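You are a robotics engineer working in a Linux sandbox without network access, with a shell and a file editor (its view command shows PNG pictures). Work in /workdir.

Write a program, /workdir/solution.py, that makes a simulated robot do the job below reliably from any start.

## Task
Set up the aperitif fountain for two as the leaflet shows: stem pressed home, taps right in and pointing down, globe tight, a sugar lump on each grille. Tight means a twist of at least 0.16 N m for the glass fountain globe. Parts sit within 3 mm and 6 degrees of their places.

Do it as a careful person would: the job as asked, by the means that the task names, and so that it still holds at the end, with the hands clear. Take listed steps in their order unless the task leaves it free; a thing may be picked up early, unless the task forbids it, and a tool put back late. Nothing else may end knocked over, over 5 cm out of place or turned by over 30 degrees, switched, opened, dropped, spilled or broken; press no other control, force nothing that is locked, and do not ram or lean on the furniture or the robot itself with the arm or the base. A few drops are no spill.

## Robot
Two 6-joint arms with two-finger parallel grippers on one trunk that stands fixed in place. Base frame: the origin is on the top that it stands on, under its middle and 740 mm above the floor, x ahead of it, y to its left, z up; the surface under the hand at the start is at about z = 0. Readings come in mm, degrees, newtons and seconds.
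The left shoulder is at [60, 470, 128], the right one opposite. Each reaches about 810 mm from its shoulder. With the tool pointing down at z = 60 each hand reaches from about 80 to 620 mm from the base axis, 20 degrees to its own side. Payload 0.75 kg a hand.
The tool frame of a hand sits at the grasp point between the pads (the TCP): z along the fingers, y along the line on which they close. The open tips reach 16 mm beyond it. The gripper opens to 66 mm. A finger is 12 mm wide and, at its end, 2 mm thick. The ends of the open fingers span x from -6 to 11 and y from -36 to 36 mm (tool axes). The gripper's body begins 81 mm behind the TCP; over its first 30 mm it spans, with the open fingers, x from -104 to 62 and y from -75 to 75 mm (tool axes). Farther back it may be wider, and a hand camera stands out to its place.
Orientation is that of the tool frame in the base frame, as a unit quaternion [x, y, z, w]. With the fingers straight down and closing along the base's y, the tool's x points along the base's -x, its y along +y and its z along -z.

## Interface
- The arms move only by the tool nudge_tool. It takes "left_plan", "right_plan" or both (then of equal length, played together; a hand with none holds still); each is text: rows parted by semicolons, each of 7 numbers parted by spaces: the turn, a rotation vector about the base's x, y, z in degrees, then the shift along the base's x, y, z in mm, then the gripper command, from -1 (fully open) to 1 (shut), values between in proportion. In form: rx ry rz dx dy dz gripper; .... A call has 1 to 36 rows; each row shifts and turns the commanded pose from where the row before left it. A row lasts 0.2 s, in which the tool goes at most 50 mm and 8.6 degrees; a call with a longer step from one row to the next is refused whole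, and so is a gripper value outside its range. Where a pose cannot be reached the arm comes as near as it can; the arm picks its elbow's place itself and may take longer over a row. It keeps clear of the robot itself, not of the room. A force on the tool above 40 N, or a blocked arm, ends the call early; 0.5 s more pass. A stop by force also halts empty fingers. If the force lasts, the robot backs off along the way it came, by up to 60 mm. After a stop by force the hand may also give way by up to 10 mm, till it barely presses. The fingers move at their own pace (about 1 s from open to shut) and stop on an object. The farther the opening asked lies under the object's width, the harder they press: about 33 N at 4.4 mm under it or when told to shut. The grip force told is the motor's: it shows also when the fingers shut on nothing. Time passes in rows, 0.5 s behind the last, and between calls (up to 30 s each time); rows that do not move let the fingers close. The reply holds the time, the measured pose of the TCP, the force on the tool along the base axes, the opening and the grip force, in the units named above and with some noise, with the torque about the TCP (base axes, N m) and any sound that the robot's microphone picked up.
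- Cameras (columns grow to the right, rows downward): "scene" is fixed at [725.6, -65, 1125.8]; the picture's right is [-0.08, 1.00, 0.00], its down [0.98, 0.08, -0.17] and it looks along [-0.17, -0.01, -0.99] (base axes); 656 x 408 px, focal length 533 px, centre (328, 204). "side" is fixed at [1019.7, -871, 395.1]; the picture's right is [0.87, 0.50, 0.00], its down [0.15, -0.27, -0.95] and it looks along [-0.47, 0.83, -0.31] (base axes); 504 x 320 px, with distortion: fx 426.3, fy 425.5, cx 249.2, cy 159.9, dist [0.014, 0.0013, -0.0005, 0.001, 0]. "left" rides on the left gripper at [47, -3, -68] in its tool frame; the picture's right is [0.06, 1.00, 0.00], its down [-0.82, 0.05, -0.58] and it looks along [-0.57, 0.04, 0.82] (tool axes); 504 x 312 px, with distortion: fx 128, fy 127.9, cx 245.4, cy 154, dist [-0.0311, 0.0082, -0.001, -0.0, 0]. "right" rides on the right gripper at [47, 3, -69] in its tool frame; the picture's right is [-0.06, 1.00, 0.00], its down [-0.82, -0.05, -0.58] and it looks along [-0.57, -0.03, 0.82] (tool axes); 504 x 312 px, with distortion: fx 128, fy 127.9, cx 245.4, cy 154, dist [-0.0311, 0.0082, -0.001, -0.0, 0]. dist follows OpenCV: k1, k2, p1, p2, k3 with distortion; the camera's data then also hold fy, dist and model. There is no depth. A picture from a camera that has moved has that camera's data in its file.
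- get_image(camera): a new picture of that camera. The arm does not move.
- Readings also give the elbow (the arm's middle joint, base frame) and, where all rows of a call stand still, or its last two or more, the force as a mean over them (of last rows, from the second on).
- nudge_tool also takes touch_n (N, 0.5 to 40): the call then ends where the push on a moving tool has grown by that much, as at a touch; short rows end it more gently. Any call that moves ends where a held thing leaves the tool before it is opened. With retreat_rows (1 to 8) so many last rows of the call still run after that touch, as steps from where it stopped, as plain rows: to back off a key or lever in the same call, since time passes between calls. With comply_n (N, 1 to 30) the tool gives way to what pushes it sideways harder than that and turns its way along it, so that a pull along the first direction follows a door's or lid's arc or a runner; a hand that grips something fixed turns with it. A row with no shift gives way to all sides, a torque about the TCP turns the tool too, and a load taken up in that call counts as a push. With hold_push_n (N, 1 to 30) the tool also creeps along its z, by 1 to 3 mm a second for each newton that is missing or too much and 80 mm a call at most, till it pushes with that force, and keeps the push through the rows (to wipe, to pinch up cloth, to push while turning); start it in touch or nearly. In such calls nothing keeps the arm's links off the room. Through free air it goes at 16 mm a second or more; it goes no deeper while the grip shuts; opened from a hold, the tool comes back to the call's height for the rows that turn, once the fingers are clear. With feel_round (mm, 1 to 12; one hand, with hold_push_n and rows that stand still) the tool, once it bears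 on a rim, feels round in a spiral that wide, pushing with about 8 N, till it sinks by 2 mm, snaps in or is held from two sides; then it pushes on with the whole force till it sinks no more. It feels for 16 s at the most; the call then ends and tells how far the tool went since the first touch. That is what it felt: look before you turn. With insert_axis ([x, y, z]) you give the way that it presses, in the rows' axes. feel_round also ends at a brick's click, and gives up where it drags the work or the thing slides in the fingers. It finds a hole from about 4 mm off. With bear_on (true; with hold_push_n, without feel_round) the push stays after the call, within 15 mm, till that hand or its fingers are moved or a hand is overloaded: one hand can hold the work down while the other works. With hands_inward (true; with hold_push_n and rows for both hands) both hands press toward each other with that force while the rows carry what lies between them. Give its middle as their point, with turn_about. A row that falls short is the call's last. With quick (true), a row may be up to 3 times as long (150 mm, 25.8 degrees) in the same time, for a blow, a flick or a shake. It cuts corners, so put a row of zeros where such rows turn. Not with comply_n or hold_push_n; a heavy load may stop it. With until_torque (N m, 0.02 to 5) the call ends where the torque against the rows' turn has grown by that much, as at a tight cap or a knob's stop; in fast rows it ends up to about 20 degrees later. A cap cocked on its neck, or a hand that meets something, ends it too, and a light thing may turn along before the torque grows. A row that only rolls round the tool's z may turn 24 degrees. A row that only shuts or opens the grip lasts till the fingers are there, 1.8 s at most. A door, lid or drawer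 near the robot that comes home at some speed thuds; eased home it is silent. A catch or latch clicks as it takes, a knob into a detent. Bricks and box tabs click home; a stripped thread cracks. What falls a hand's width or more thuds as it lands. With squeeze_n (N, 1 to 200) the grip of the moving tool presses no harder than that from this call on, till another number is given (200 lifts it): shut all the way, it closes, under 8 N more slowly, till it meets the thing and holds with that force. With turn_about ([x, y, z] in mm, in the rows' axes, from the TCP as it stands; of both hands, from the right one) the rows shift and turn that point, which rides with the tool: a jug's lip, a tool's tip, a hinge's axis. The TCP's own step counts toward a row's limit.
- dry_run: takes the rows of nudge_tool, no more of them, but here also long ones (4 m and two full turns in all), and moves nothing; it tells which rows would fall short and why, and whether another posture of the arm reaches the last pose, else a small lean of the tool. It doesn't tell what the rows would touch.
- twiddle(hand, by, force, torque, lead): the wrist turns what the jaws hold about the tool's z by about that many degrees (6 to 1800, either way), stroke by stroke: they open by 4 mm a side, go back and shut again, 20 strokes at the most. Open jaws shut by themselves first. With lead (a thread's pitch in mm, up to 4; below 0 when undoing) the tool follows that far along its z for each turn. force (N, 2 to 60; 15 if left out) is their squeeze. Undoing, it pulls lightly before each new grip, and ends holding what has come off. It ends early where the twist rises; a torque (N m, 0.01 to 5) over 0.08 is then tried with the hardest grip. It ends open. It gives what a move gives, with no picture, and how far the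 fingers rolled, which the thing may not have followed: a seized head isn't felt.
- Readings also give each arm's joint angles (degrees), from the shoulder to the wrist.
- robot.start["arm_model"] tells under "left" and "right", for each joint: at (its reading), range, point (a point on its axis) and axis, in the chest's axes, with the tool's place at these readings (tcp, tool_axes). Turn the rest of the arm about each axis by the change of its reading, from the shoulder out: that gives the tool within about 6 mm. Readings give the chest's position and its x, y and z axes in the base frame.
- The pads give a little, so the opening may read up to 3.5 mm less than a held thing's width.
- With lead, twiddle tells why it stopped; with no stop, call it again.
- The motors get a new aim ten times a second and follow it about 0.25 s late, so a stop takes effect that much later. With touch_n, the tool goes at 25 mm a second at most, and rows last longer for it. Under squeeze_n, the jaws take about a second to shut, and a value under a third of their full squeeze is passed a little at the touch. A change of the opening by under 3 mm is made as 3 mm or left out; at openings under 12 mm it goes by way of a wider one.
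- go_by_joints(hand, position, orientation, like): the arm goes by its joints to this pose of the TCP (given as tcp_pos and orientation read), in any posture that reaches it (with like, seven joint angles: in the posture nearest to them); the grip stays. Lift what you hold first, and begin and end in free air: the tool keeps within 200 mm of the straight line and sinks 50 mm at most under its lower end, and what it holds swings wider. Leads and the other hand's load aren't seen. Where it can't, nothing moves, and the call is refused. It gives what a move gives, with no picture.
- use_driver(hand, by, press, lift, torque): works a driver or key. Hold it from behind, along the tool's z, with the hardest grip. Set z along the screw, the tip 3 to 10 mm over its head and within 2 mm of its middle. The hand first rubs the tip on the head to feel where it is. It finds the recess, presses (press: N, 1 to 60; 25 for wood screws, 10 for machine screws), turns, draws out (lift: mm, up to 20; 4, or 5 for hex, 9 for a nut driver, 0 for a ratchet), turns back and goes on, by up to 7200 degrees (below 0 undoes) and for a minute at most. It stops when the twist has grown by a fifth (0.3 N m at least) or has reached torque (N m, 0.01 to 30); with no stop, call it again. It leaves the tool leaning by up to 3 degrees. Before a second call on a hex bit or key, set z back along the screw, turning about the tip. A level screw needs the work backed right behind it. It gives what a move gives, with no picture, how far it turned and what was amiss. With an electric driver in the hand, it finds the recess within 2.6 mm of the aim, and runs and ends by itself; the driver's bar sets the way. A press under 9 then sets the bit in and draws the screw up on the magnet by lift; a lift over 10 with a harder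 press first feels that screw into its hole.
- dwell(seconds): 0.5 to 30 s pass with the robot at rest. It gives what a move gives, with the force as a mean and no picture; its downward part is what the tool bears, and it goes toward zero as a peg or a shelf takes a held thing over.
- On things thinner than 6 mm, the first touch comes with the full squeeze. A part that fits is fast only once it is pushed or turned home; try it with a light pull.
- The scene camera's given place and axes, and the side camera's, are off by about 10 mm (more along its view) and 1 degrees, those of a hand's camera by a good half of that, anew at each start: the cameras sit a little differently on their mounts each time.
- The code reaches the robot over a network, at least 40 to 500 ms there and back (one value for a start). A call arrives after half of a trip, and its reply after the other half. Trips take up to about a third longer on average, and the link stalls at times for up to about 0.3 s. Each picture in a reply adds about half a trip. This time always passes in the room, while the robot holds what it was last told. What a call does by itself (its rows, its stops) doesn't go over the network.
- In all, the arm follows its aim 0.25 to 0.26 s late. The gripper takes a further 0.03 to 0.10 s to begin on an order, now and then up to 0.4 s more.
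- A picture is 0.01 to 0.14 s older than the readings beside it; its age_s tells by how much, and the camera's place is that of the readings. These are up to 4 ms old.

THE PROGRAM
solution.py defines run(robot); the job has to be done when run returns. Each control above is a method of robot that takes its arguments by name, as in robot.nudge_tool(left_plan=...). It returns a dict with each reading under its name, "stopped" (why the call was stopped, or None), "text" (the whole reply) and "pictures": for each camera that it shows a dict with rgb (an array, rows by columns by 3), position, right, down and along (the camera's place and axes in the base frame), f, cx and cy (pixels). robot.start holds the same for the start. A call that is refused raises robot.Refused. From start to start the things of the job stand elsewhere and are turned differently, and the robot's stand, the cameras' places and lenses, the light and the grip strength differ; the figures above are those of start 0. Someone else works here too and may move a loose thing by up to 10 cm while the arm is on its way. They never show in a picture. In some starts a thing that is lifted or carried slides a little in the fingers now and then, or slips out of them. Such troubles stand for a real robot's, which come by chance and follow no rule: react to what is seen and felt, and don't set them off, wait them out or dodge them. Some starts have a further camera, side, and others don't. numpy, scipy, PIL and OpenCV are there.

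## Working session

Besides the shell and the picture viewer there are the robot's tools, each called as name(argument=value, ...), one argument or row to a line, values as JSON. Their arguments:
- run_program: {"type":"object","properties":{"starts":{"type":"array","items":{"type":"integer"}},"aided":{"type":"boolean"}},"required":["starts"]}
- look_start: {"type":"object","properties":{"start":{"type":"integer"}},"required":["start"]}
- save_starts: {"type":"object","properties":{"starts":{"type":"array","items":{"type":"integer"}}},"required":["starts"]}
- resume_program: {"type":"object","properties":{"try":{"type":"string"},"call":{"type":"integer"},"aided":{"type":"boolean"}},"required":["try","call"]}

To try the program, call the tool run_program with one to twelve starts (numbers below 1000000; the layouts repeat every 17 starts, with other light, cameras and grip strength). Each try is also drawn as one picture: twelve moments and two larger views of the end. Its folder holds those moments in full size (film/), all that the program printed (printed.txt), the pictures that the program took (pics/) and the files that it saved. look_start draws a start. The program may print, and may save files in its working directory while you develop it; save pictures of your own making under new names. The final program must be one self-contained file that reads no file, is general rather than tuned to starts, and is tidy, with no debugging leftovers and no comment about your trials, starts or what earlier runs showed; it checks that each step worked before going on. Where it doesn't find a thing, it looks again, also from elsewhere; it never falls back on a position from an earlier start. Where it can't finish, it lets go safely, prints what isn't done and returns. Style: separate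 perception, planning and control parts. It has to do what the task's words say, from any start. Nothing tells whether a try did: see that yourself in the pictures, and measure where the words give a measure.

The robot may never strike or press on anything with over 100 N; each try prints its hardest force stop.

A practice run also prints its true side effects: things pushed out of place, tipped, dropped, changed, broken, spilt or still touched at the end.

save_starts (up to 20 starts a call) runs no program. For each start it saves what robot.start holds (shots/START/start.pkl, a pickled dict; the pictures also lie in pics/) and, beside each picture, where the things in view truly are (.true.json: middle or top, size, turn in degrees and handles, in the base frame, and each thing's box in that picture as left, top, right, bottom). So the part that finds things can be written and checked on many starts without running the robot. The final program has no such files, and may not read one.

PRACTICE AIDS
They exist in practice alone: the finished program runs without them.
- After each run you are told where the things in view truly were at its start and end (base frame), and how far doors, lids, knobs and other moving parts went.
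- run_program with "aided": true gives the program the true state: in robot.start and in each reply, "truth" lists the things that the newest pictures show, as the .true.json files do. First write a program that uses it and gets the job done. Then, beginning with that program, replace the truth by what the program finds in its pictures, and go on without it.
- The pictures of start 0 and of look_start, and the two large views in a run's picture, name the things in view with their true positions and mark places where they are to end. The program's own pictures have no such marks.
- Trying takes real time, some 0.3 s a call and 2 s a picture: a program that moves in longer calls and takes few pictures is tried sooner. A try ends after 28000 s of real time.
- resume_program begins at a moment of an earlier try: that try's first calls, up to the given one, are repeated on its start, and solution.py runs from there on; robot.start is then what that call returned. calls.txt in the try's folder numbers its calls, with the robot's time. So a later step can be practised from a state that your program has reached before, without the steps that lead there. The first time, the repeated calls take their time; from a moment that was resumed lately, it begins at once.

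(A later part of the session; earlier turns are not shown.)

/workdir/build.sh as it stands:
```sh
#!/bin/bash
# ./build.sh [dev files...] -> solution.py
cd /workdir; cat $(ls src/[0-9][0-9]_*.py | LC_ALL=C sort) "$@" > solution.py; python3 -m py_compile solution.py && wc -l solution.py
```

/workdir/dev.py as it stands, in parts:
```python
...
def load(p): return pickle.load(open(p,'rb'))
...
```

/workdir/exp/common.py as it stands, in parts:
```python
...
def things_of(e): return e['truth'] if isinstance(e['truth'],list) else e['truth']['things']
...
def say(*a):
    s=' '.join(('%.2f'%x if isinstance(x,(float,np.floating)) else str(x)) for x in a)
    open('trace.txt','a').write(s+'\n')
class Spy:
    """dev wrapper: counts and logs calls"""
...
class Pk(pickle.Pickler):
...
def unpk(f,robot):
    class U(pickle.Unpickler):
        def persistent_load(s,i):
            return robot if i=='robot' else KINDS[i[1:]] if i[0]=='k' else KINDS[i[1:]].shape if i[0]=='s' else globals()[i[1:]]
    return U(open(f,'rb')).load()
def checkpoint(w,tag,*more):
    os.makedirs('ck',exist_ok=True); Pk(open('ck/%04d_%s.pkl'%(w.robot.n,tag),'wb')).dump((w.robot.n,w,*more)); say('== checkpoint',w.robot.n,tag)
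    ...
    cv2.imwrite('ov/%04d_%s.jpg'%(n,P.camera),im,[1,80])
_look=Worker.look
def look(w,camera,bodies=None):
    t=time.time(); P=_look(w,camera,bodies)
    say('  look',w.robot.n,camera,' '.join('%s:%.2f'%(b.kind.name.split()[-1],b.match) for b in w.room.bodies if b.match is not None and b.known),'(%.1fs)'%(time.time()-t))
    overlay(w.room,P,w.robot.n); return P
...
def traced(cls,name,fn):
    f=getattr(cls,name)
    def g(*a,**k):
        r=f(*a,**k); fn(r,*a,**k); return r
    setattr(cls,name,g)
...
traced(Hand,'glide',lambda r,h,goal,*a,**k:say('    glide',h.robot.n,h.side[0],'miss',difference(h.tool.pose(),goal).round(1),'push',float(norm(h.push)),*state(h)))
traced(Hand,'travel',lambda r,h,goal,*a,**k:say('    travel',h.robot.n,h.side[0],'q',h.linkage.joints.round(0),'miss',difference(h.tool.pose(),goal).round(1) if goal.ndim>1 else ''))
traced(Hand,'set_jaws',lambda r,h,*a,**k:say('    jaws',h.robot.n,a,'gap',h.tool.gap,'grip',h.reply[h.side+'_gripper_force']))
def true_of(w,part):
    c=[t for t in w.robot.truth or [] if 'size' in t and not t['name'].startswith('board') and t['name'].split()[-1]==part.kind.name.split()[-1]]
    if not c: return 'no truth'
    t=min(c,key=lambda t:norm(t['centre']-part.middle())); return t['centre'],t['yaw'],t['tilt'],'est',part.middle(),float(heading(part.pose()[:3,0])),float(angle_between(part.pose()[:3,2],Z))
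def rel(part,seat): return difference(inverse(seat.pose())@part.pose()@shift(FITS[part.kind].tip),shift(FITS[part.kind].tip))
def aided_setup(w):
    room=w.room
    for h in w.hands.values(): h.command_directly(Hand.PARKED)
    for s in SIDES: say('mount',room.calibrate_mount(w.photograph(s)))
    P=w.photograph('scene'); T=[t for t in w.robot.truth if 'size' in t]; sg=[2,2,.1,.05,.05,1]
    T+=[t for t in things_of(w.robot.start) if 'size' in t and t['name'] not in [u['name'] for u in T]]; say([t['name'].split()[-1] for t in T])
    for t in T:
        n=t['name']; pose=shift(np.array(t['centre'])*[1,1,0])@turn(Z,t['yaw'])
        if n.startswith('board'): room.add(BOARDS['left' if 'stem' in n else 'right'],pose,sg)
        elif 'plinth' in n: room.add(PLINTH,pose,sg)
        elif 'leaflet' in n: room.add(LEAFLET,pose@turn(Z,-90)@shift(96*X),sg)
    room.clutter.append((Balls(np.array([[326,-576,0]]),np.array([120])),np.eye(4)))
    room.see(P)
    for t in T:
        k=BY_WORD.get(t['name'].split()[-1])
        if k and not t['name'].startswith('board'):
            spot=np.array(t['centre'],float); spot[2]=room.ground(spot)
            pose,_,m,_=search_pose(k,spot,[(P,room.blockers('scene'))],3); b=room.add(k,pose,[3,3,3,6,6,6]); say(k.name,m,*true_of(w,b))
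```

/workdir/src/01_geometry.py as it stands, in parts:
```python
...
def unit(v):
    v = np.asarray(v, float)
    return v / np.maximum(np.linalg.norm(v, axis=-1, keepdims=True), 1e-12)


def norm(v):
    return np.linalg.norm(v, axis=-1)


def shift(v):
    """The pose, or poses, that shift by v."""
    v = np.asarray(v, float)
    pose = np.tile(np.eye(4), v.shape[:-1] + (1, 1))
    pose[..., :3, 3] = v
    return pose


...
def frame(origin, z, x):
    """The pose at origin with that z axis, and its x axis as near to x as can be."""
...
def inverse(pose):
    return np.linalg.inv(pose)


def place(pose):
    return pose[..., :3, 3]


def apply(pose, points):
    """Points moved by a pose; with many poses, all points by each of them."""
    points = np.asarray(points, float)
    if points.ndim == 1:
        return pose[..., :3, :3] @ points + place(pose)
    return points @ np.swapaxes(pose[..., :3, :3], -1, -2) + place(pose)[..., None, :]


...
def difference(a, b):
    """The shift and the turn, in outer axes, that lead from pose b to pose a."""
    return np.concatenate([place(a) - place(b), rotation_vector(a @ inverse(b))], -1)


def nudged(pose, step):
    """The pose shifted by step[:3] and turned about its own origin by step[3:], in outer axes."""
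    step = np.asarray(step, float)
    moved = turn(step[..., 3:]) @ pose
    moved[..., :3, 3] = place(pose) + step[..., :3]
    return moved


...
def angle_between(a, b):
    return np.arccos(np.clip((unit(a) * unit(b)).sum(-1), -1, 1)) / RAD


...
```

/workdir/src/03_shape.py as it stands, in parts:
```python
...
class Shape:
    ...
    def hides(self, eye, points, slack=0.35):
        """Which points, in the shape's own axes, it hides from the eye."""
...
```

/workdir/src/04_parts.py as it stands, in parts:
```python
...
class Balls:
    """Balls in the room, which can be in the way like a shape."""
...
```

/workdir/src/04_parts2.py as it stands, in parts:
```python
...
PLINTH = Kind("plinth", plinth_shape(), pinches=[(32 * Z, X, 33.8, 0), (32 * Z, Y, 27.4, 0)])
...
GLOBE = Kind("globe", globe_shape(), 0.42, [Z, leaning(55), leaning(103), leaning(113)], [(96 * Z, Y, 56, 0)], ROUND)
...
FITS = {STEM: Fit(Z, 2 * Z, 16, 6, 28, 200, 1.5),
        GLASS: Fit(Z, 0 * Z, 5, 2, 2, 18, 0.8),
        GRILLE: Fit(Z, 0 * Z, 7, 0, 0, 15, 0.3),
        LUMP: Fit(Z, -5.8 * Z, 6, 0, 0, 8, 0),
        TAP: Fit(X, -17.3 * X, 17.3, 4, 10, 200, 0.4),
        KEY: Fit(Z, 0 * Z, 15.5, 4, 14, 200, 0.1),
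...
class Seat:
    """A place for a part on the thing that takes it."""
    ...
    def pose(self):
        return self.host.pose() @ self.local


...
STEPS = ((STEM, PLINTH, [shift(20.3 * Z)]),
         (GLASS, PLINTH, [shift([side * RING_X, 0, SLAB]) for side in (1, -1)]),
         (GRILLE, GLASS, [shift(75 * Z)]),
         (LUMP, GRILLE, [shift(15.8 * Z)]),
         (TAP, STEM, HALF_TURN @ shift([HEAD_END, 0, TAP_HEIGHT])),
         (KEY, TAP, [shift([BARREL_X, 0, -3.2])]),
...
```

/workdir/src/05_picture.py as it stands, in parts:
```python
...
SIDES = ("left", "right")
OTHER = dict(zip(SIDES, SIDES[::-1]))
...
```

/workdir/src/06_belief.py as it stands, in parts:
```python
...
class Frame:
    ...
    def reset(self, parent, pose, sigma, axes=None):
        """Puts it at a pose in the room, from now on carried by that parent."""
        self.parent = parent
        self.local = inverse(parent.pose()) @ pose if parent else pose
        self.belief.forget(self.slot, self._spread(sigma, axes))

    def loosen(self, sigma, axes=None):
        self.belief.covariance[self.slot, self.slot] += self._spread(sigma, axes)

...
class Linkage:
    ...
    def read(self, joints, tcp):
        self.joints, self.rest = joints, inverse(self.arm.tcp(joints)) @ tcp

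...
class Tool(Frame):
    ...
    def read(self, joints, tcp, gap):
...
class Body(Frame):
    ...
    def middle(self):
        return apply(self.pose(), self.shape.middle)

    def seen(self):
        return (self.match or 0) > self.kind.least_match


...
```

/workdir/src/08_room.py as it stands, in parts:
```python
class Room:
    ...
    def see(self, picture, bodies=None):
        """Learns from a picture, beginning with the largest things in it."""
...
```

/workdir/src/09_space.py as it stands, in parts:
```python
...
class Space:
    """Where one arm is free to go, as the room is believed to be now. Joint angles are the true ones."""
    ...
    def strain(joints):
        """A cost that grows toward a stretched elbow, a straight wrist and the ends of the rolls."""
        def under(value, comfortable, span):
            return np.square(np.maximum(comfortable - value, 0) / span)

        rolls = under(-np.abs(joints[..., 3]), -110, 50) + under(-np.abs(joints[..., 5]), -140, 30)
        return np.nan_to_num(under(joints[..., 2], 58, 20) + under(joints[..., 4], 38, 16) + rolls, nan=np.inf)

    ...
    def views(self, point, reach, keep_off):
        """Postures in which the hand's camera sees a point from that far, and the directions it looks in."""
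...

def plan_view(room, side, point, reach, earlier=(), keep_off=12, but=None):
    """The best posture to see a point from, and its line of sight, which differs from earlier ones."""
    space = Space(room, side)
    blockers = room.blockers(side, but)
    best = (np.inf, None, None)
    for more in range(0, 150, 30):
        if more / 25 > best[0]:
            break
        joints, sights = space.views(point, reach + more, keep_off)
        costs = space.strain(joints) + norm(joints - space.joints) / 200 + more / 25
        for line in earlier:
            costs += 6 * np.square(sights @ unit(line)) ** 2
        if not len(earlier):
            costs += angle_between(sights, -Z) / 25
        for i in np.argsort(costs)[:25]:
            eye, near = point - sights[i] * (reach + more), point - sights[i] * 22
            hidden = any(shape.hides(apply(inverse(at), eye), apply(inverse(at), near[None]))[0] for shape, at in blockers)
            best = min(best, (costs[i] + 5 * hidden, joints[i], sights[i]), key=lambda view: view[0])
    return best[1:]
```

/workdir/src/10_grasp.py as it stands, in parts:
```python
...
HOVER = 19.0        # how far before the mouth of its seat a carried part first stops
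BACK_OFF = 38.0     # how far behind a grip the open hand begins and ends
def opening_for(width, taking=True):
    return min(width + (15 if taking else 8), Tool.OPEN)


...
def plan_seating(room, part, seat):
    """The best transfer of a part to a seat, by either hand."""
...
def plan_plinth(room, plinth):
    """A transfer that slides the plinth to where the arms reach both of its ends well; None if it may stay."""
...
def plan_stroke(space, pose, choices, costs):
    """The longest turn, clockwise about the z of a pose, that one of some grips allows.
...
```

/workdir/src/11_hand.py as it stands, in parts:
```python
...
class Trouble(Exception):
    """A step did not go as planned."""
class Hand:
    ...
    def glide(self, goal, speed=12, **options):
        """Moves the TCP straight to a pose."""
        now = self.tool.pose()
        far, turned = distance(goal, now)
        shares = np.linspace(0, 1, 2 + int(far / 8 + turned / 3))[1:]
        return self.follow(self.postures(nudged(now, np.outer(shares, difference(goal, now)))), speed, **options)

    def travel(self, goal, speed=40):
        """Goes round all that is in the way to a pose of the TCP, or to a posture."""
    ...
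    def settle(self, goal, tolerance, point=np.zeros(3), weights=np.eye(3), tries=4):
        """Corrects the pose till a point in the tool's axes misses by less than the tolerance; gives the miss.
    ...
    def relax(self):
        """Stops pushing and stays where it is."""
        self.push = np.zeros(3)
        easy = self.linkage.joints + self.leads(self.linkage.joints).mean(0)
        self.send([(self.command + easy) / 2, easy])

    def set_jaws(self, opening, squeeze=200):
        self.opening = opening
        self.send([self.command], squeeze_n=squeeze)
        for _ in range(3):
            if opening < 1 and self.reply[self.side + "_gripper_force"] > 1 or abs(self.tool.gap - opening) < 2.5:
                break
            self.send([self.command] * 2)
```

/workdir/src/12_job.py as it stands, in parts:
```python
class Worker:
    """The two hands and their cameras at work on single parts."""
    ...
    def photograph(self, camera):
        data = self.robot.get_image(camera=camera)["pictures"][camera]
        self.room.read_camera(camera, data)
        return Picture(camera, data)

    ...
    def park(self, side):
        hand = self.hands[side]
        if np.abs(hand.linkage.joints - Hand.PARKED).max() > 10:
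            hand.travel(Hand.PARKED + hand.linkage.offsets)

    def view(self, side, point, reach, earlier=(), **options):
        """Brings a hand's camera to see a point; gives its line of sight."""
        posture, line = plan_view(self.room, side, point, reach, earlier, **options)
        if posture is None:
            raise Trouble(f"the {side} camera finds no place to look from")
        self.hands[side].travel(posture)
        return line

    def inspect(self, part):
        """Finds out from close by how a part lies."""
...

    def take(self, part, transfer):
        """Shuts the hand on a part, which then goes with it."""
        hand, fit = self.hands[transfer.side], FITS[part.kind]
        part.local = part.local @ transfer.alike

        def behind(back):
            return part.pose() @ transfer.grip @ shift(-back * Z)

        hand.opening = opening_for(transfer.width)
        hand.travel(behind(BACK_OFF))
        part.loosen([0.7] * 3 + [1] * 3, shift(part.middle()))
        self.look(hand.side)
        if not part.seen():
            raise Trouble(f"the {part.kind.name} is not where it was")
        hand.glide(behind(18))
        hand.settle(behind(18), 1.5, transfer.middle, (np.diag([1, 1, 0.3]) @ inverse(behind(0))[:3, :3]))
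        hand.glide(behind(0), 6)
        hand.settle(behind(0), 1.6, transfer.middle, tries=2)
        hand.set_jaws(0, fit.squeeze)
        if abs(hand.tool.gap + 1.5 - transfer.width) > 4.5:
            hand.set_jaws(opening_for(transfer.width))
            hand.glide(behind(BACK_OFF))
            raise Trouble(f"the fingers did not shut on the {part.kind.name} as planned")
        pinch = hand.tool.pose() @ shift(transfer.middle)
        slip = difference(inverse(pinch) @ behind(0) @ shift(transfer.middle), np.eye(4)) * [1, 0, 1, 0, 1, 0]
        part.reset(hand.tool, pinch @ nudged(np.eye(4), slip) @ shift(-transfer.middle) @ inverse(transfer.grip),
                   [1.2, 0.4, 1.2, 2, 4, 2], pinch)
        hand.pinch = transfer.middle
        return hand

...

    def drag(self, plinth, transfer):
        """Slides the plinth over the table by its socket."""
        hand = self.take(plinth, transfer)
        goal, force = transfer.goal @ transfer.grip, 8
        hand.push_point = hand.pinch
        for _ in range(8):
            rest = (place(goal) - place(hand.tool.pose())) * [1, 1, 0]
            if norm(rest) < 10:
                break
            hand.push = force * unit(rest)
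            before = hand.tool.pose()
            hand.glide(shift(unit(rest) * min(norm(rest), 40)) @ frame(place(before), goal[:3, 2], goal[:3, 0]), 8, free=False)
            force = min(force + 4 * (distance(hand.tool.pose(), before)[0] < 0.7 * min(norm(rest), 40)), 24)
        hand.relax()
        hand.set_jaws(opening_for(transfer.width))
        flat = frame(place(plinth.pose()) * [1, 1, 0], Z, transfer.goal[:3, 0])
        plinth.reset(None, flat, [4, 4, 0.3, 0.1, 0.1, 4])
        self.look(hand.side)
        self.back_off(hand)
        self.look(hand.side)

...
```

```bash
cd /workdir
python3 - <<'EOF'
p='src/12_job.py'; s=open(p).read()
a=s.index("    def take(self"); b=s.index("    def drag(self")
s=s[:a]+'''    def grasp(self, part, transfer):
        """Shuts a hand on a part."""
        hand = self.hands[transfer.side]

        def behind(back):
            return part.pose() @ transfer.alike @ transfer.grip @ shift(-back * Z)

        hand.opening = opening_for(transfer.width)
        hand.travel(behind(BACK_OFF))
        part.loosen([0.7] * 3 + [0.5] * 3, shift(part.middle()))
        self.look(hand.side)
        if not part.seen():
            raise Trouble(f"the {part.kind.name} is not where it was")
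        hand.glide(behind(18))
        hand.settle(behind(18), 1.3, transfer.middle, np.diag([1, 1, 0.3]) @ inverse(behind(0))[:3, :3])
        hand.glide(behind(0), 6)
        if hand.settle(behind(0), 1.5, transfer.middle, tries=3) < 3.5:
            hand.set_jaws(0, FITS[part.kind].squeeze)
            if abs(hand.tool.gap + 1 - transfer.width) < 3.5:
                hand.pinch = transfer.middle
                return hand
        hand.set_jaws(opening_for(transfer.width))
        self.back_off(hand)
        raise Trouble(f"the fingers did not shut on the {part.kind.name} as planned")

    def take(self, part, transfer):
        """Shuts the hand on a part, which the pads line up and which then goes with them."""
        hand = self.grasp(part, transfer)
        pinch, planned = hand.tool.pose() @ shift(transfer.middle), transfer.grip @ shift(transfer.middle)
        slip = difference(inverse(pinch) @ part.pose() @ transfer.alike @ planned, np.eye(4)) * [1, 0, 1, 0, 1, 0]
        part.reset(hand.tool, pinch @ nudged(np.eye(4), slip) @ inverse(planned), [1, 0.4, 1, 1.5, 2.5, 1.5], pinch)
        return hand

    def check_hold(self, hand, part):
        """Sees how a part lies in the fingers, where it may have slid."""
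        if hand.tool.gap < 3:
            raise Trouble(f"the {part.kind.name} slipped out of the fingers")
        part.loosen([1, 0.1, 1, 0.5, 2, 0.5], hand.tool.pose() @ shift(hand.pinch))
        self.look(hand.side)

    def lift(self, hand, part):
        hand.weight = FITS[part.kind].weight
        hand.glide(shift(45 * Z) @ hand.tool.pose(), 14, free=False)
        self.check_hold(hand, part)

    def offset(self, part, seat):
        """Where the tip of a part is, from its place and in the axes of the seat."""
        tip = FITS[part.kind].tip
        return apply(inverse(seat.pose()) @ part.pose(), tip) - tip

    def height(self, part, seat):
        """How far a part still has to go into its seat."""
        return self.offset(part, seat) @ FITS[part.kind].way

    def held_at(self, part, seat, height, aside=0):
        """The TCP that holds a part at some height before its seat."""
        return seat.pose() @ shift(FITS[part.kind].way * height + aside) @ inverse(part.local)

    def line_up(self, hand, part, seat, height, aside=0, tolerance=0.7):
        fit = FITS[part.kind]
        weights = (np.eye(3) - 0.75 * np.outer(fit.way, fit.way)) @ inverse(seat.pose())[:3, :3]
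        hand.settle(self.held_at(part, seat, height, aside), tolerance, apply(part.local, fit.tip), weights, 5)

    def bring(self, hand, part, seat):
        """Holds a part before its seat, with the other hand's camera watching from aside."""
        fit = FITS[part.kind]
        hand.travel(self.held_at(part, seat, fit.depth + HOVER), 30)
        self.check_hold(hand, part)
        hand.glide(self.held_at(part, seat, fit.depth + 9))
        mouth = apply(seat.pose(), fit.tip + fit.way * (fit.depth + 8))
        own = mouth - place(self.room.cameras[hand.side].pose())
        self.view(OTHER[hand.side], mouth, 115, [own, seat.pose()[:3, :3] @ fit.way], keep_off=22, but=part)
        self.look(OTHER[hand.side])
        self.line_up(hand, part, seat, fit.depth + 5, tolerance=1.2)
        self.check_hold(hand, part)
        self.look(OTHER[hand.side])

    def press(self, hand, part, seat, aside, most, until=-5):
        """Moves a part toward its seat, pushing harder where it sticks, till it snaps in or goes no farther."""
        fit = FITS[part.kind]
        hand.push_point, hand.heard = apply(part.local, fit.tip), ""
        force, gap, stuck = 0.0, hand.tool.gap, False
        for _ in range(30):
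            before = self.height(part, seat)
            if before < until or hand.heard:
                break
            hand.push = -force * seat.pose()[:3, :3] @ fit.way
            if hand.glide(self.held_at(part, seat, before - 4.5, aside), 3, free=False) or abs(hand.tool.gap - gap) > 2:
                raise Trouble(f"the {part.kind.name} came loose in the fingers")
            if before - self.height(part, seat) > 0.8:
                stuck = False
            elif force < most:
                force = min(force + max(3, most / 6), most)
            elif stuck or most:
                break
            else:
                stuck = True

    def insert(self, hand, part, seat):
        """Finds the mouth of a seat with the tip of a part, by trying places round the likeliest one."""
        fit = FITS[part.kind]
        across, inside = frame(np.zeros(3), fit.way, Y), fit.depth - 3.5
        for count, peck in enumerate(self.PECKS):
            self.line_up(hand, part, seat, fit.depth + 3, apply(across, peck))
            self.press(hand, part, seat, apply(across, peck), fit.probe, inside - 2)
            if self.height(part, seat) < inside:
                return
            hand.relax()
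            hand.glide(self.held_at(part, seat, fit.depth + 4), 4, free=False)
            if count % 2 == 0:
                self.check_hold(hand, part)
                self.look(OTHER[hand.side])
        raise Trouble(f"the {part.kind.name} does not go in")

    def press_home(self, hand, part, seat):
        fit, offset = FITS[part.kind], self.offset(part, seat)
        self.press(hand, part, seat, offset - fit.way * (offset @ fit.way), fit.force)
        hand.relax()

    def let_go(self, hand, part, host):
        hand.weight = 0
        hand.relax()
        part.reset(host, part.pose(), [1] * 3 + [2] * 3, shift(part.middle()))
        hand.set_jaws(opening_for(hand.tool.gap + 1, False))

    def back_off(self, hand):
        hand.glide(hand.tool.pose() @ shift(-BACK_OFF * Z), 8, free=False)

'''+s[b:]
open(p,'w').write(s)
p='src/09_space.py'; s=open(p).read()
a=s.index("def plan_view(")
s=s[:a]+'''def plan_view(room, side, point, reach, earlier=(), keep_off=12, but=None):
    """The best posture to see a point from, and its line of sight, which differs from earlier ones."""
    space = Space(room, side)
    blockers = [(shape, inverse(at)) for shape, at in room.blockers(side, but)]
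    around_it = point + 14 * np.vstack([np.eye(3), -np.eye(3), np.zeros((2, 3))])
    best = (np.inf, None, None)
    for more in range(0, 150, 30):
        if more / 25 > best[0]:
            break
        joints, sights = space.views(point, reach + more, keep_off)
        costs = space.strain(joints) + norm(joints - space.joints) / 200 + more / 25
        costs += angle_between(sights, -Z) / (45 if len(earlier) else 25)
        for line in earlier:
            costs += 6 * np.square(sights @ unit(line)) ** 2
        for i in np.argsort(costs)[:30]:
            if costs[i] < best[0]:
                eye, near = point - sights[i] * (reach + more), around_it - sights[i] * 24
                hidden = np.any([shape.hides(apply(at, eye), apply(at, near)) for shape, at in blockers], 0)
                best = min(best, (costs[i] + 6 * hidden.mean(), joints[i], sights[i]), key=lambda view: view[0])
    return best[1:]
'''
open(p,'w').write(s)

p='exp/common.py'; s=open(p).read()
s=s.replace("""    t=time.time(); P=_look(w,camera,bodies)
""","""    t=time.time(); P=w.photograph(camera); snapshot(w,P); w.room.see(P,bodies)
""").replace("_look=Worker.look\n","""def snapshot(w,P):
    import zlib
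    os.makedirs('st',exist_ok=True); f=io.BytesIO(); Q=copy.copy(P); Q.rgb=P.rgb.astype(np.uint8); Q.smooth=None
    Pk(f).dump((w.room,Q,w.robot.truth)); open('st/%04d_%s.z'%(w.robot.n,P.camera),'wb').write(zlib.compress(f.getvalue(),1))
def unsnap(fn):
    import zlib
    room,P,truth=unpk(io.BytesIO(zlib.decompress(open(fn,'rb').read())),None); P.rgb=P.rgb.astype(np.float32); P.smooth=cv2.GaussianBlur(P.rgb,(0,0),0.6); P._responses={}
    return room,P,truth
""").replace("return U(open(f,'rb')).load()","return U(open(f,'rb') if isinstance(f,str) else f).load()")
s=s.replace("traced(Hand,'travel'","traced(Hand,'settle',lambda r,h,goal,*a,**k:say('    settle',h.robot.n,h.side[0],'%.1f'%r,difference(h.tool.pose(),goal).round(1)))\ntraced(Hand,'travel'")
s=s.replace("""    room.clutter.append((Balls(np.array([[326,-576,0]]),np.array([120])),np.eye(4)))
""","""    for t in things_of(w.robot.start)+w.robot.truth:
        if 'shirt' in t['name'] and not room.clutter: room.clutter.append((Balls(np.array([[326,t['centre'][1],-20]]),np.array([110])),np.eye(4)))
""")
open(p,'w').write(s)
EOF
cat > exp/a1.py <<'EOF'

def run(robot):
    spy=Spy(robot)
    try: main(spy)
    except Exception: traceback.print_exc(); say(traceback.format_exc())
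    pickle.dump(spy.log,open('log.pkl','wb'))
def finish_part(w,hand,part,seat,tr):
    plinth=[b for b in w.room.bodies if b.kind is PLINTH][0]
    w.insert(hand,part,seat); say('inside',rel(part,seat)); checkpoint(w,'inside',part,seat,tr)
    if part.kind is GLOBE: return True
    w.press_home(hand,part,seat); say('home',rel(part,seat),hand.heard); snapped='snap' in hand.heard or 'click' in hand.heard
    w.check_hold(hand,part); w.look(OTHER[hand.side]); say('seen home',rel(part,seat),*true_of(w,part))
    w.let_go(hand,part,seat.host); w.back_off(hand)
    part.reset(seat.host,seat.pose(),[.4]*3+[.4]*3 if snapped else [1]*3+[1.5]*3,shift(part.middle()))
    for s in SIDES: w.look(s)
    say('released',rel(part,seat),*true_of(w,part),*true_of(w,plinth)); part.seat=seat
    for s in SIDES: w.park(s)
def main(robot):
    ck=open('/workdir/exp/resume.txt').read().split(); skip=open('/workdir/exp/skip.txt').read().split()
    if ck:
        robot.n,w,*more=unpk(ck[0],robot); room=w.room; room.read(robot.start)
        if more and finish_part(w,w.hands[more[2].side],*more): return
    else:
        w=Worker(robot); room=w.room; aided_setup(w)
        plinth=[b for b in room.bodies if b.kind is PLINTH][0]
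        tr=plan_plinth(room,plinth)
        if tr: say('drag',tr.side,tr.cost,place(tr.goal)); w.drag(plinth,tr); say('dragged',*true_of(w,plinth)); w.park(tr.side)
    plinth=[b for b in room.bodies if b.kind is PLINTH][0]
    for kind,hostkind,locs in STEPS:
        while kind.name.split()[-1] not in skip:
            seats=[Seat(h,l) for h in room.bodies if h.kind is hostkind and (h.seat or h.kind is PLINTH) for l in locs if not any(b.seat and b.seat.host is h and np.allclose(b.seat.local,l) for b in room.bodies)]
            parts=[b for b in room.bodies if b.kind is kind and not b.seat]
            if not parts or not seats: break
            checkpoint(w,kind.name.split()[-1])
            for part in parts:
                if not part.inspected: w.inspect(part); say('inspected',kind.name,*true_of(w,part))
            plans=[[(plan_seating(room,p,s),p,s) for s in seats] for p in parts]; say('costs',np.array([[x[0].cost for x in r] for r in plans]))
            pairs=min(([plans[i][j] for j,i in enumerate(o)] for o in itertools.permutations(range(len(parts)),len(seats))),key=lambda ps:sum(min(p[0].cost,20) for p in ps))
            tr,part,seat=max(pairs,key=lambda p:p[0].cost if p[0].side else -1); fit=FITS[kind]
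            if not tr.side: say('NO PLAN',kind.name); break
            say('plan',tr.side,tr.cost,tr.width,'tilt at goal',float(angle_between((tr.goal@tr.grip)[:3,2],-Z)),'x up',float((tr.goal@tr.grip)[2,0]),place(tr.grip))
            w.park(OTHER[tr.side])
            hand=w.take(part,tr); say('taken',difference(inverse(part.local),tr.grip))
            w.lift(hand,part); say('lifted',difference(inverse(part.local),tr.grip),*true_of(w,part))
            if kind is GLOBE:
                g,sweep=plan_stroke(Space(room,hand.side,alone=True),seat.pose(),inverse(part.local)[None],np.zeros(1)); part.local=inverse(g); say('sweep',sweep)
            w.bring(hand,part,seat); say('brought',rel(part,seat),*true_of(w,part),*true_of(w,plinth)); checkpoint(w,'brought',part,seat,tr)
            if finish_part(w,hand,part,seat,tr): return
EOF
echo "glass grille lump" > exp/skip.txt; ./build.sh exp/common.py exp/a1.py
```

```text
1945 solution.py
```

run_program(
  starts=[3,4,9],
  aided=true,
)

```text
start 3: the program ran to its end; ended at 274 s after 117 calls; force stops 0; side effects: fountain globe is still touched; picture: runs/016_start3/film.png
truly, at the start (base frame, mm): marble fountain plinth middle [447.0, 36.0, 19.0], turned -12.0 degrees; aperitif glass middle [512.0, -185.0, 49.0], turned 60.0 degrees; sugar grille middle [639.0, -171.0, 16.0], turned 79.0 degrees; sugar lump middle [595.0, -369.0, 14.0], turned 131.0 degrees; brass fountain tap middle [537.0, -297.0, 28.0], turned -90.0 degrees; black tap key middle [516.0, -478.0, 8.0], turned -10.0 degrees; aperitif glass middle [493.0, 183.0, 49.0], turned 4.0 degrees; sugar grille middle [618.0, 289.0, 16.0], turned 176.0 degrees; sugar lump middle [589.0, 454.0, 11.0], turned 140.0 degrees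; brass fountain tap middle [484.0, 411.0, 18.0], turned -60.0 degrees; black tap key middle [577.0, 334.0, 16.0], turned 103.0 degrees; fountain stem middle [404.0, 315.0, 20.0], turned 100.0 degrees; glass fountain globe middle [391.0, -180.0, 60.0], turned 124.0 degrees; striped t-shirt middle [326.0, -576.0, 31.0], its own corners (two of the hem, then the upper outer ends) [[292.0, -548.0, 2.0], [350.0, -559.0, 1.0], [412.0, -544.0, 1.0], [278.0, -613.0, 1.0]], the middle of its top edge [390.0, -595.0, 19.0], 20% lying open; aperitif fountain leaflet middle [193.0, -32.0, 133.0], turned 91.0 degrees; board with fountain stem middle [514.0, 305.0, 15.0], turned 87.0 degrees
truly, at the end (base frame, mm): marble fountain plinth middle [448.0, 33.0, 19.0], turned -10.0 degrees; aperitif glass middle [512.0, -185.0, 49.0], turned 60.0 degrees; sugar grille middle [639.0, -171.0, 16.0], turned 78.0 degrees; sugar lump middle [595.0, -369.0, 14.0], turned 130.0 degrees; brass fountain tap middle [537.0, -297.0, 28.0], turned -90.0 degrees; black tap key middle [516.0, -478.0, 8.0], turned -10.0 degrees; aperitif glass middle [493.0, 183.0, 49.0], turned 4.0 degrees; sugar grille middle [617.0, 289.0, 16.0], turned 176.0 degrees; sugar lump middle [589.0, 454.0, 11.0], turned 140.0 degrees; brass fountain tap middle [407.0, 40.0, 159.0], turned 170.0 degrees; black tap key middle [577.0, 334.0, 16.0], turned 103.0 degrees; fountain stem middle [448.0, 33.0, 104.0], turned -10.0 degrees; glass fountain globe middle [392.0, -180.0, 102.0], turned 124.0 degrees; board with fountain globe middle [512.0, -305.0, 15.0], turned 90.0 degrees; aperitif fountain leaflet middle [193.0, -32.0, 133.0], turned 91.0 degrees; board with fountain stem middle [514.0, 305.0, 15.0], turned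 87.0 degrees
Traceback (most recent call last):
  File "solution.py", line 1901, in run
    try: main(spy)
         ~~~~^^^^^
  File "solution.py", line 1944, in main
    w.bring(hand,part,seat); say('brought',rel(part,seat),*true_of(w,part),*true_of(w,plinth)); checkpoint(w,'brought',part,seat,tr)
    ~~~~~~~^^^^^^^^^^^^^^^^
  File "solution.py", line 1707, in bring
    hand.travel(self.held_at(part, seat, fit.depth + HOVER), 30)
    ~~~~~~~~~~~^^^^^^^^^^^^^^^^^^^^^^^^^^^^^^^^^^^^^^^^^^^^^^^^^
  File "solution.py", line 1865, in g
    r=f(*a,**k); fn(r,*a,**k); return r
  File "solution.py", line 1548, in travel
    raise Trouble(f"the {self.side} hand finds no way")
<run_path>.Trouble: the right hand finds no way

start 4: the program ran to its end; ended at 419 s after 190 calls; force stops 0; side effects: fountain globe is still touched; picture: runs/016_start4/film.png
truly, at the start (base frame, mm): marble fountain plinth middle [491.0, -7.0, 19.0], turned 20.0 degrees; aperitif glass middle [517.0, -180.0, 49.0], turned -59.0 degrees; sugar grille middle [625.0, -291.0, 16.0], turned 61.0 degrees; sugar lump middle [642.0, -359.0, 14.0], turned 40.0 degrees; brass fountain tap middle [508.0, -281.0, 18.0], turned -109.0 degrees; black tap key middle [383.0, -359.0, 23.0], turned -83.0 degrees; aperitif glass middle [545.0, 195.0, 49.0], turned -131.0 degrees; sugar grille middle [657.0, 278.0, 16.0], turned 90.0 degrees; sugar lump middle [635.0, 421.0, 14.0], turned -34.0 degrees; brass fountain tap middle [510.0, 326.0, 24.0], turned 168.0 degrees; black tap key middle [472.0, 402.0, 23.0], turned 79.0 degrees; fountain stem middle [411.0, 326.0, 19.0], turned -109.0 degrees; glass fountain globe middle [272.0, -266.0, 46.0], turned -100.0 degrees; aperitif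 fountain leaflet middle [165.0, 37.0, 133.0], turned 90.0 degrees; striped t-shirt middle [326.0, -576.0, 31.0], its own corners (two of the hem, then the upper outer ends) [[292.0, -548.0, 2.0], [350.0, -559.0, 1.0], [412.0, -544.0, 1.0], [278.0, -613.0, 1.0]], the middle of its top edge [391.0, -595.0, 19.0], 20% lying open; board with fountain stem middle [524.0, 300.0, 15.0], turned 89.0 degrees
truly, at the end (base frame, mm): marble fountain plinth middle [493.0, -4.0, 19.0], turned 19.0 degrees; aperitif glass middle [517.0, -180.0, 49.0], turned -59.0 degrees; sugar grille middle [625.0, -291.0, 16.0], turned 61.0 degrees; sugar lump middle [642.0, -359.0, 14.0], turned 40.0 degrees; brass fountain tap middle [453.0, -18.0, 159.0], turned -162.0 degrees; black tap key middle [426.0, -26.0, 176.0], turned -161.0 degrees; aperitif glass middle [545.0, 195.0, 49.0], turned -131.0 degrees; sugar grille middle [657.0, 278.0, 16.0], turned 90.0 degrees; sugar lump middle [635.0, 421.0, 14.0], turned -34.0 degrees; brass fountain tap middle [510.0, 326.0, 24.0], turned 168.0 degrees; black tap key middle [472.0, 402.0, 23.0], turned 79.0 degrees; fountain stem middle [493.0, -4.0, 104.0], turned 19.0 degrees; glass fountain globe middle [479.0, 36.0, 256.0], turned -160.0 degrees; aperitif fountain leaflet middle [165.0, 37.0, 133.0], turned 90.0 degrees; board with fountain stem middle [524.0, 300.0, 15.0], turned 89.0 degrees; board with fountain globe middle [513.0, -293.0, 15.0], turned 88.0 degrees

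start 9: the program ran to its end; ended at 495 s after 270 calls; force stops 0; side effects: fountain globe is still touched; picture: runs/016_start9/film.png
truly, at the start (base frame, mm): marble fountain plinth middle [479.0, -17.0, 19.0], turned -10.0 degrees; aperitif glass middle [496.0, -152.0, 49.0], turned 179.0 degrees; sugar grille middle [613.0, -261.0, 16.0], turned 171.0 degrees; sugar lump middle [629.0, -384.0, 14.0], turned 114.0 degrees; brass fountain tap middle [458.0, -356.0, 18.0], turned 50.0 degrees; black tap key middle [596.0, -462.0, 15.0], turned -41.0 degrees; aperitif glass middle [669.0, 196.0, 46.0], turned -110.0 degrees; sugar grille middle [610.0, 338.0, 16.0], turned -100.0 degrees; sugar lump middle [630.0, 415.0, 14.0], turned -138.0 degrees; brass fountain tap middle [530.0, 245.0, 18.0], turned -90.0 degrees; black tap key middle [491.0, 402.0, 23.0], turned -39.0 degrees; fountain stem middle [413.0, 217.0, 20.0], turned 124.0 degrees; glass fountain globe middle [343.0, -304.0, 52.0], turned 147.0 degrees; board with fountain globe middle [506.0, -291.0, 15.0], turned 90.0 degrees; aperitif fountain leaflet middle [175.0, 90.0, 133.0], turned 88.0 degrees
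truly, at the end (base frame, mm): marble fountain plinth middle [480.0, -16.0, 19.0], turned -11.0 degrees; aperitif glass middle [496.0, -152.0, 49.0], turned 179.0 degrees; sugar grille middle [613.0, -261.0, 16.0], turned 171.0 degrees; sugar lump middle [629.0, -384.0, 14.0], turned 114.0 degrees; brass fountain tap middle [438.0, -10.0, 159.0], turned 172.0 degrees; black tap key middle [596.0, -462.0, 15.0], turned -41.0 degrees; aperitif glass middle [669.0, 196.0, 46.0], turned -110.0 degrees; sugar grille middle [610.0, 338.0, 16.0], turned -100.0 degrees; sugar lump middle [630.0, 415.0, 14.0], turned -138.0 degrees; brass fountain tap middle [530.0, 245.0, 18.0], turned -90.0 degrees; black tap key middle [410.0, -6.0, 176.0], turned -9.0 degrees; fountain stem middle [480.0, -16.0, 104.0], turned -9.0 degrees; glass fountain globe middle [480.0, -17.0, 234.0], turned -80.0 degrees; aperitif fountain leaflet middle [175.0, 90.0, 133.0], turned 88.0 degrees; board with fountain stem middle [533.0, 321.0, 15.0], turned 82.0 degrees; board with fountain globe middle [506.0, -291.0, 15.0], turned 90.0 degrees
```

```bash
cd /workdir; for r in runs/016*; do echo $r; grep -v "glide\|look\|travel\|settle\|jaws" $r/trace.txt | tail -n +16 | cut -c1-170; done
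```

```text
runs/016_start3
== checkpoint 5 stem
inspected stem [404.0, 315.0, 20.0] 100.00 89 est [402.96 314.22  21.57] 99.95 89.11
costs [[1.89]]
plan left 1.89 44.00 tilt at goal 60.00 x up 0.87 [  0.    10.53 147.77]
taken [ 0.   -0.6  -0.5  -0.13 -0.    0.  ]
lifted [ 0.1  -0.9   1.83 12.08 -0.19  0.21] [404.0, 313.0, 48.0] 100.00 78 est [403.15 311.84  48.23] 99.66 78.15
brought [ 0.58 -0.21 21.59  0.29 -0.17 -0.56] [447.0, 37.0, 125.0] -13.00 0 est [447.04  35.48 126.48] -12.78 0.29 [447.0, 36.0, 19.0] -12.00 0 est [446.83  36.06  19.09]
== checkpoint 27 brought
inside [ 0.92  0.05  6.62 -0.05 -0.36 -0.29]
== checkpoint 33 inside
  # 39 ['heard: snap']
home [ 1.99 -2.45 -0.46 -0.69 -0.3   0.16] snap
seen home [ 1.08 -8.72 -0.18 -2.53 -0.24  0.45] [447.0, 36.0, 104.0] -12.00 0 est [446.4   31.09 104.65] -11.76 2.60
released [ 0.07 -1.13  0.48 -0.31  0.01  0.13] [447.0, 36.0, 104.0] -12.00 0 est [446.61  35.54 105.39] -12.05 0.36 [447.0, 36.0, 19.0] -12.00 0 est [446.69  36.14  19.12
== checkpoint 49 tap
inspected tap [537.0, -297.0, 28.0] -90.00 1 est [ 535.98 -297.67   28.9 ] -89.65 1.47
inspected tap [484.0, 411.0, 18.0] -60.00 15 est [483.57 411.21  18.31] -60.53 14.15
costs [[ inf  inf]
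 [1.98 0.  ]]
plan left 0.00 20.00 tilt at goal 30.00 x up -0.50 [47.77 -0.    5.1 ]
taken [-0.59 -0.    0.1   0.   -0.02  0.  ]
lifted [-0.53  0.13 -0.36 -0.76 -0.39  1.59] [482.0, 410.0, 60.0] -62.00 14 est [482.11 410.24  61.04] -61.95 14.04
brought [22.62 -0.5  -0.85  0.97 -0.54 -0.03] [382.0, 50.0, 160.0] 168.00 1 est [383.38  49.11 160.21] 167.94 1.15 [447.0, 36.0, 19.0] -12.00 0 est [446.39  35.6   19.16]
== checkpoint 74 brought
inside [ 9.8   1.02 -1.82 -0.09  0.19 -0.19]
== checkpoint 80 inside
home [-4.88  6.23 -1.46  0.28  0.14 -0.63] 
seen home [-2.04  4.41  0.47  0.16  2.14  1.  ] [407.0, 40.0, 159.0] 170.00 1 est [406.54  38.34 159.71] 169.00 2.05
released [-0. -0.  0. -0.  0.  0.] [407.0, 40.0, 159.0] 170.00 2 est [405.34  43.81 160.66] 168.00 0.09 [448.0, 33.0, 19.0] -10.00 0 est [446.34  35.53  19.17] -12.22 0.0
== checkpoint 97 tap
costs [[inf]]
NO PLAN tap
== checkpoint 97 key
inspected key [516.0, -478.0, 8.0] -10.00 96 est [ 515.56 -478.09    8.26] -7.20 98.64
inspected key [577.0, 334.0, 16.0] 103.00 96 est [577.62 333.81  18.13] 100.70 88.34
costs [[inf]
 [inf]]
NO PLAN key
== checkpoint 105 globe
inspected globe [391.0, -180.0, 60.0] 124.00 0 est [ 389.75 -180.37   61.88] 2.33 0.50
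costs [[0.]]
plan right 0.00 56 tilt at goal 59.99 x up 0.87 [-0.   -3.6  95.77]
taken [-0.    0.6   0.49  0.35  0.   -0.  ]
lifted [-0.05 -1.61  0.36  0.45 -1.19  0.05] [392.0, -180.0, 102.0] 124.00 1 est [ 390.96 -179.57  103.72] -12.78 1.13
sweep 42
Traceback (most recent call last):
  File "solution.py", line 1901, in run
    try: main(spy)
         ~~~~^^^^^
  File "solution.py", line 1944, in main
    w.bring(hand,part,seat); say('brought',rel(part,seat),*true_of(w,part),*true_of(w,plinth)); checkpoint(w,'brought',part,seat,tr)
    ~~~~~~~^^^^^^^^^^^^^^^^
  File "solution.py", line 1707, in bring
  File "solution.py", line 1865, in g
    r=f(*a,**k); fn(r,*a,**k); return r
<run_path>.Trouble: the right hand finds no way

runs/016_start4
== checkpoint 5 stem
inspected stem [411.0, 326.0, 19.0] -109.00 95 est [408.2  326.26  20.  ] -109.85 95.09
costs [[0.99]]
plan left 0.99 14.40 tilt at goal 80.00 x up 0.98 [  0.    11.18 100.94]
taken [-0.   -0.76 -0.24  0.13 -0.   -0.  ]
lifted [ 0.33  0.03 -0.29 -0.22  0.14 -0.79] [409.0, 326.0, 62.0] -109.00 95 est [407.03 327.2   62.96] -109.55 95.20
brought [ 0.15  0.33 20.76  0.15 -0.54  0.41] [491.0, -6.0, 125.0] 20.00 1 est [490.61  -6.16 125.55] 20.00 0.58 [491.0, -7.0, 19.0] 20.00 0 est [491.28  -6.05  19.  ] 19
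== checkpoint 27 brought
inside [-1.    0.37  6.56 -0.    0.07 -0.2 ]
== checkpoint 30 inside
  # 35 ['heard: snap']
home [-0.89 -0.76  0.77 -0.04 -0.07  0.43] snap
seen home [-0.07 -0.09 -0.16  0.04 -0.17  0.29] [491.0, -6.0, 104.0] 20.00 0 est [491.04  -6.28 104.64] 19.92 0.19
released [ 0.33 -0.03  0.    0.07 -0.4   0.29] [491.0, -7.0, 104.0] 20.00 0 est [491.11  -6.23 104.8 ] 19.96 0.43 [491.0, -7.0, 19.0] 20.00 0 est [491.34  -6.03  19.  ] 1
== checkpoint 45 tap
inspected tap [508.0, -281.0, 18.0] -109.00 15 est [ 508.07 -281.33   18.46] -108.50 14.43
inspected tap [510.0, 326.0, 24.0] 168.00 2 est [508.77 326.79  24.02] 167.96 2.06
costs [[ inf 0.23]
 [ inf 0.58]]
plan right 0.23 20.00 tilt at goal 30.30 x up -0.50 [47.8  -0.12  5.1 ]
taken [-0.89 -0.51 -0.89 -0.01  0.02 -0.  ]
lifted [-0.75  0.69 -0.57 -5.92 -1.62 -0.19] [505.0, -281.0, 60.0] -105.00 15 est [ 506.11 -281.75   61.07] -109.27 14.77
brought [23.74 -3.1  -0.94 -0.2  -0.06  2.3 ] [429.0, -27.0, 158.0] -157.00 0 est [428.46 -27.63 159.22] -157.46 0.22 [491.0, -7.0, 19.0] 20.00 0 est [491.26  -6.14  19.1
== checkpoint 72 brought
inside [ 8.92  1.15 -0.54 -0.1   0.11 -0.03]
== checkpoint 93 inside
home [-3.85  0.67 -0.97 -0.22 -0.79 -0.43] 
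seen home [-1.47 -0.15  0.14 -0.66  0.15 -0.48] [454.0, -18.0, 160.0] -160.00 1 est [452.59 -19.74 160.31] -160.22 0.73
released [-0.96  0.08  0.15  0.    1.55 -0.6 ] [454.0, -18.0, 159.0] -160.00 2 est [452.42 -19.99 159.46] -160.40 1.74 [493.0, -4.0, 19.0] 19.00 0 est [491.3   -5.91  19.
== checkpoint 108 tap
costs [[inf]]
NO PLAN tap
== checkpoint 108 key
inspected key [383.0, -359.0, 23.0] -83.00 0 est [ 382.71 -360.08   22.33] 98.85 0.42
inspected key [472.0, 402.0, 23.0] 79.00 0 est [470.87 402.67  22.4 ] 75.93 2.34
costs [[0.47]
 [0.94]]
plan right 0.47 27.40 tilt at goal 40.00 x up 0.64 [ 0.    6.03 29.28]
taken [ 0.   -0.04 -0.35 -0.21  0.    0.  ]
lifted [-0.04 -0.44 -0.73  4.13 -0.67 -0.31] [384.0, -359.0, 68.0] -82.00 0 est [ 382.97 -360.06   67.74] -82.00 3.93
brought [ 1.61  0.07 19.22 -1.53 -0.37  0.09] [426.0, -29.0, 195.0] -161.00 5 est [424.   -30.26 194.24] -160.47 2.09 [493.0, -4.0, 19.0] 19.00 0 est [491.27  -5.69  19.2
== checkpoint 136 brought
inside [-0.41 -0.91  8.63 -0.03  0.04  0.12]
== checkpoint 143 inside
home [-0.39 -1.82 -0.85 -0.49  0.55  0.12] 
seen home [ 1.15 -3.73 -0.52 -5.42  0.42  0.25] [426.0, -26.0, 175.0] -161.00 3 est [423.88 -27.16 174.45] -160.34 6.08
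released [ 1.36 -1.13  0.85 -0.14 -0.16 -0.81] [426.0, -26.0, 176.0] -161.00 2 est [424.22 -28.29 175.99] -161.47 1.79 [493.0, -4.0, 19.0] 19.00 0 est [491.32  -5.64  19.
== checkpoint 164 globe
inspected globe [272.0, -266.0, 46.0] -100.00 113 est [ 271.37 -265.37   45.97] -177.35 113.50
costs [[0.55]]
plan right 0.55 56 tilt at goal 80.03 x up 0.98 [-3.62 -6.27 95.25]
taken [ 0.28  0.49  0.34  0.1  -0.06 -0.  ]
lifted [ 0.28  0.49  0.34  0.1  -0.06 -0.  ] [269.0, -253.0, 47.0] -78.00 56 est [ 270.5  -266.78   88.69] 79.63 113.26
sweep 42
brought [-2.97  0.79 13.12 -0.01  0.7   0.47] [479.0, 35.0, 265.0] -160.00 66 est [488.67  -5.9  241.84] 20.53 0.61 [493.0, -4.0, 19.0] 19.00 0 est [491.31  -5.61  19.27]
== checkpoint 186 brought
inside [-1.1   0.96  5.08  0.02  0.6   0.15]
== checkpoint 190 inside
runs/016_start9
== checkpoint 5 stem
inspected stem [413.0, 217.0, 20.0] 124.00 89 est [415.36 217.23  22.1 ] 123.83 88.79
costs [[0.8]]
plan left 0.80 14.40 tilt at goal 69.99 x up 0.94 [ -2.85  10.65 102.88]
taken [ 0.22 -0.83 -0.72  0.12  0.03  0.  ]
lifted [-0.23  0.7   0.07  0.14  0.34  0.31] [410.0, 219.0, 61.0] 124.00 89 est [410.19 220.59  61.88] 123.34 89.62
brought [-0.97  1.49 19.31  0.53 -0.55  0.95] [478.0, -16.0, 123.0] -9.00 1 est [477.45 -15.53 124.07] -9.31 0.74 [479.0, -17.0, 19.0] -10.00 0 est [479.   -16.59  18.97]
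== checkpoint 29 brought
inside [-0.48 -0.45  7.45  0.03  0.36 -0.18]
== checkpoint 36 inside
  # 43 ['heard: snap']
home [ 1.14 -2.59 -0.68 -0.29 -0.68  0.18] snap
seen home [-0.44 -0.39 -0.15  0.21  0.01  0.59] [479.0, -17.0, 104.0] -8.00 0 est [478.59 -17.17 104.61] -9.66 0.18
released [-0.1   0.05 -0.13  0.31 -0.1   0.46] [479.0, -17.0, 104.0] -8.00 0 est [478.87 -16.77 104.65] -9.76 0.29 [479.0, -17.0, 19.0] -10.00 0 est [479.14 -16.46  18.98
== checkpoint 53 tap
inspected tap [458.0, -356.0, 18.0] 50.00 15 est [ 458.38 -356.02   16.89] 50.23 15.78
inspected tap [530.0, 245.0, 18.0] -90.00 15 est [530.04 245.06  17.95] -89.49 14.22
costs [[2.33 0.06]
 [ inf  inf]]
plan right 0.06 20.00 tilt at goal 30.15 x up -0.50 [47.8  -0.12  5.1 ]
taken [-0.86 -0.5   0.1  -0.08  0.15 -0.  ]
lifted [ 0.14  0.64 -0.29 -2.94 -1.09  0.56] [459.0, -357.0, 59.0] 54.00 14 est [ 456.77 -355.04   60.43] 48.65 13.51
brought [21.73 -0.35 -0.53 -0.5   0.04  1.15] [416.0, -7.0, 158.0] 173.00 1 est [416.1   -6.72 159.58] 171.70 0.63 [479.0, -17.0, 19.0] -10.00 0 est [479.12 -16.75  19.07
== checkpoint 79 brought
inside [11.62  1.73  1.35  0.09  0.36  0.38]
== checkpoint 152 inside
home [-0.32 -1.24  0.79  0.12 -0.17  0.08] 
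seen home [-0.34  1.22  1.69 -0.16  0.57 -0.28] [439.0, -9.0, 160.0] 171.00 1 est [437.72 -10.93 161.45] 170.37 0.61
released [-0.34  0.46  1.15 -0.66  1.97  0.14] [439.0, -9.0, 159.0] 171.00 2 est [437.85 -10.35 160.03] 170.78 2.11 [480.0, -16.0, 19.0] -11.00 0 est [478.95 -16.63  19.1
== checkpoint 174 tap
costs [[inf]]
NO PLAN tap
== checkpoint 174 key
inspected key [596.0, -462.0, 15.0] -41.00 0 est [ 596.12 -461.64   15.05] 133.55 2.67
inspected key [491.0, 402.0, 23.0] -39.00 0 est [490.12 401.04  22.39] 139.14 1.18
costs [[0.44]
 [0.44]]
plan left 0.44 27.40 tilt at goal 39.40 x up 0.63 [-0.   -3.46 26.21]
taken [-0.    0.59 -0.59 -0.03 -0.   -0.  ]
lifted [-0.15 -0.31  3.38 -6.52  0.71 -0.35] [491.0, 401.0, 67.0] -38.00 0 est [489.12 400.74  62.31] 140.76 8.54
brought [-0.28 -0.46 24.88 -0.48  0.35 -0.81] [410.0, -4.0, 200.0] -9.00 7 est [409.31  -5.4  200.08] 170.21 2.71 [480.0, -16.0, 19.0] -11.00 0 est [479.2  -16.36  19.13]
== checkpoint 197 brought
inside [-0.02  1.41  9.98  0.35  0.12 -0.26]
== checkpoint 205 inside
home [-0.39  1.27 -0.48  0.02  0.4  -0.31] 
seen home [ 0.44  0.9  -1.27  0.22  0.14  0.21] [410.0, -6.0, 175.0] -9.00 3 est [409.48  -6.3  173.9 ] 171.22 2.25
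released [ 0.55  2.23  0.25  3.85 -0.95  0.9 ] [410.0, -6.0, 176.0] -9.00 2 est [409.52  -6.78 175.41] 171.95 3.28 [480.0, -16.0, 19.0] -11.00 0 est [479.28 -16.28  19.13
== checkpoint 223 globe
inspected globe [343.0, -304.0, 52.0] 147.00 0 est [ 344.33 -304.06   53.72] -2.81 0.24
costs [[0.]]
plan right 0.00 56 tilt at goal 59.95 x up 0.87 [-3.12 -1.8  95.77]
taken [ 0.4   0.23  1.06  0.18 -0.32 -0.  ]
lifted [-1.53 -0.87  3.57 -0.41  4.07  0.14] [342.0, -304.0, 96.0] 147.00 0 est [ 340.44 -308.56   94.81] -123.03 4.58
sweep 42
brought [-0.78  0.64 16.87  0.34  0.17  0.21] [479.0, -17.0, 245.0] -80.00 2 est [479.08 -15.62 245.09] -9.06 0.37 [480.0, -16.0, 19.0] -11.00 0 est [479.34 -16.24  19.12
== checkpoint 245 brought
inside [ 1.78 -0.34  5.74  0.41 -0.75  0.33]
== checkpoint 270 inside
```

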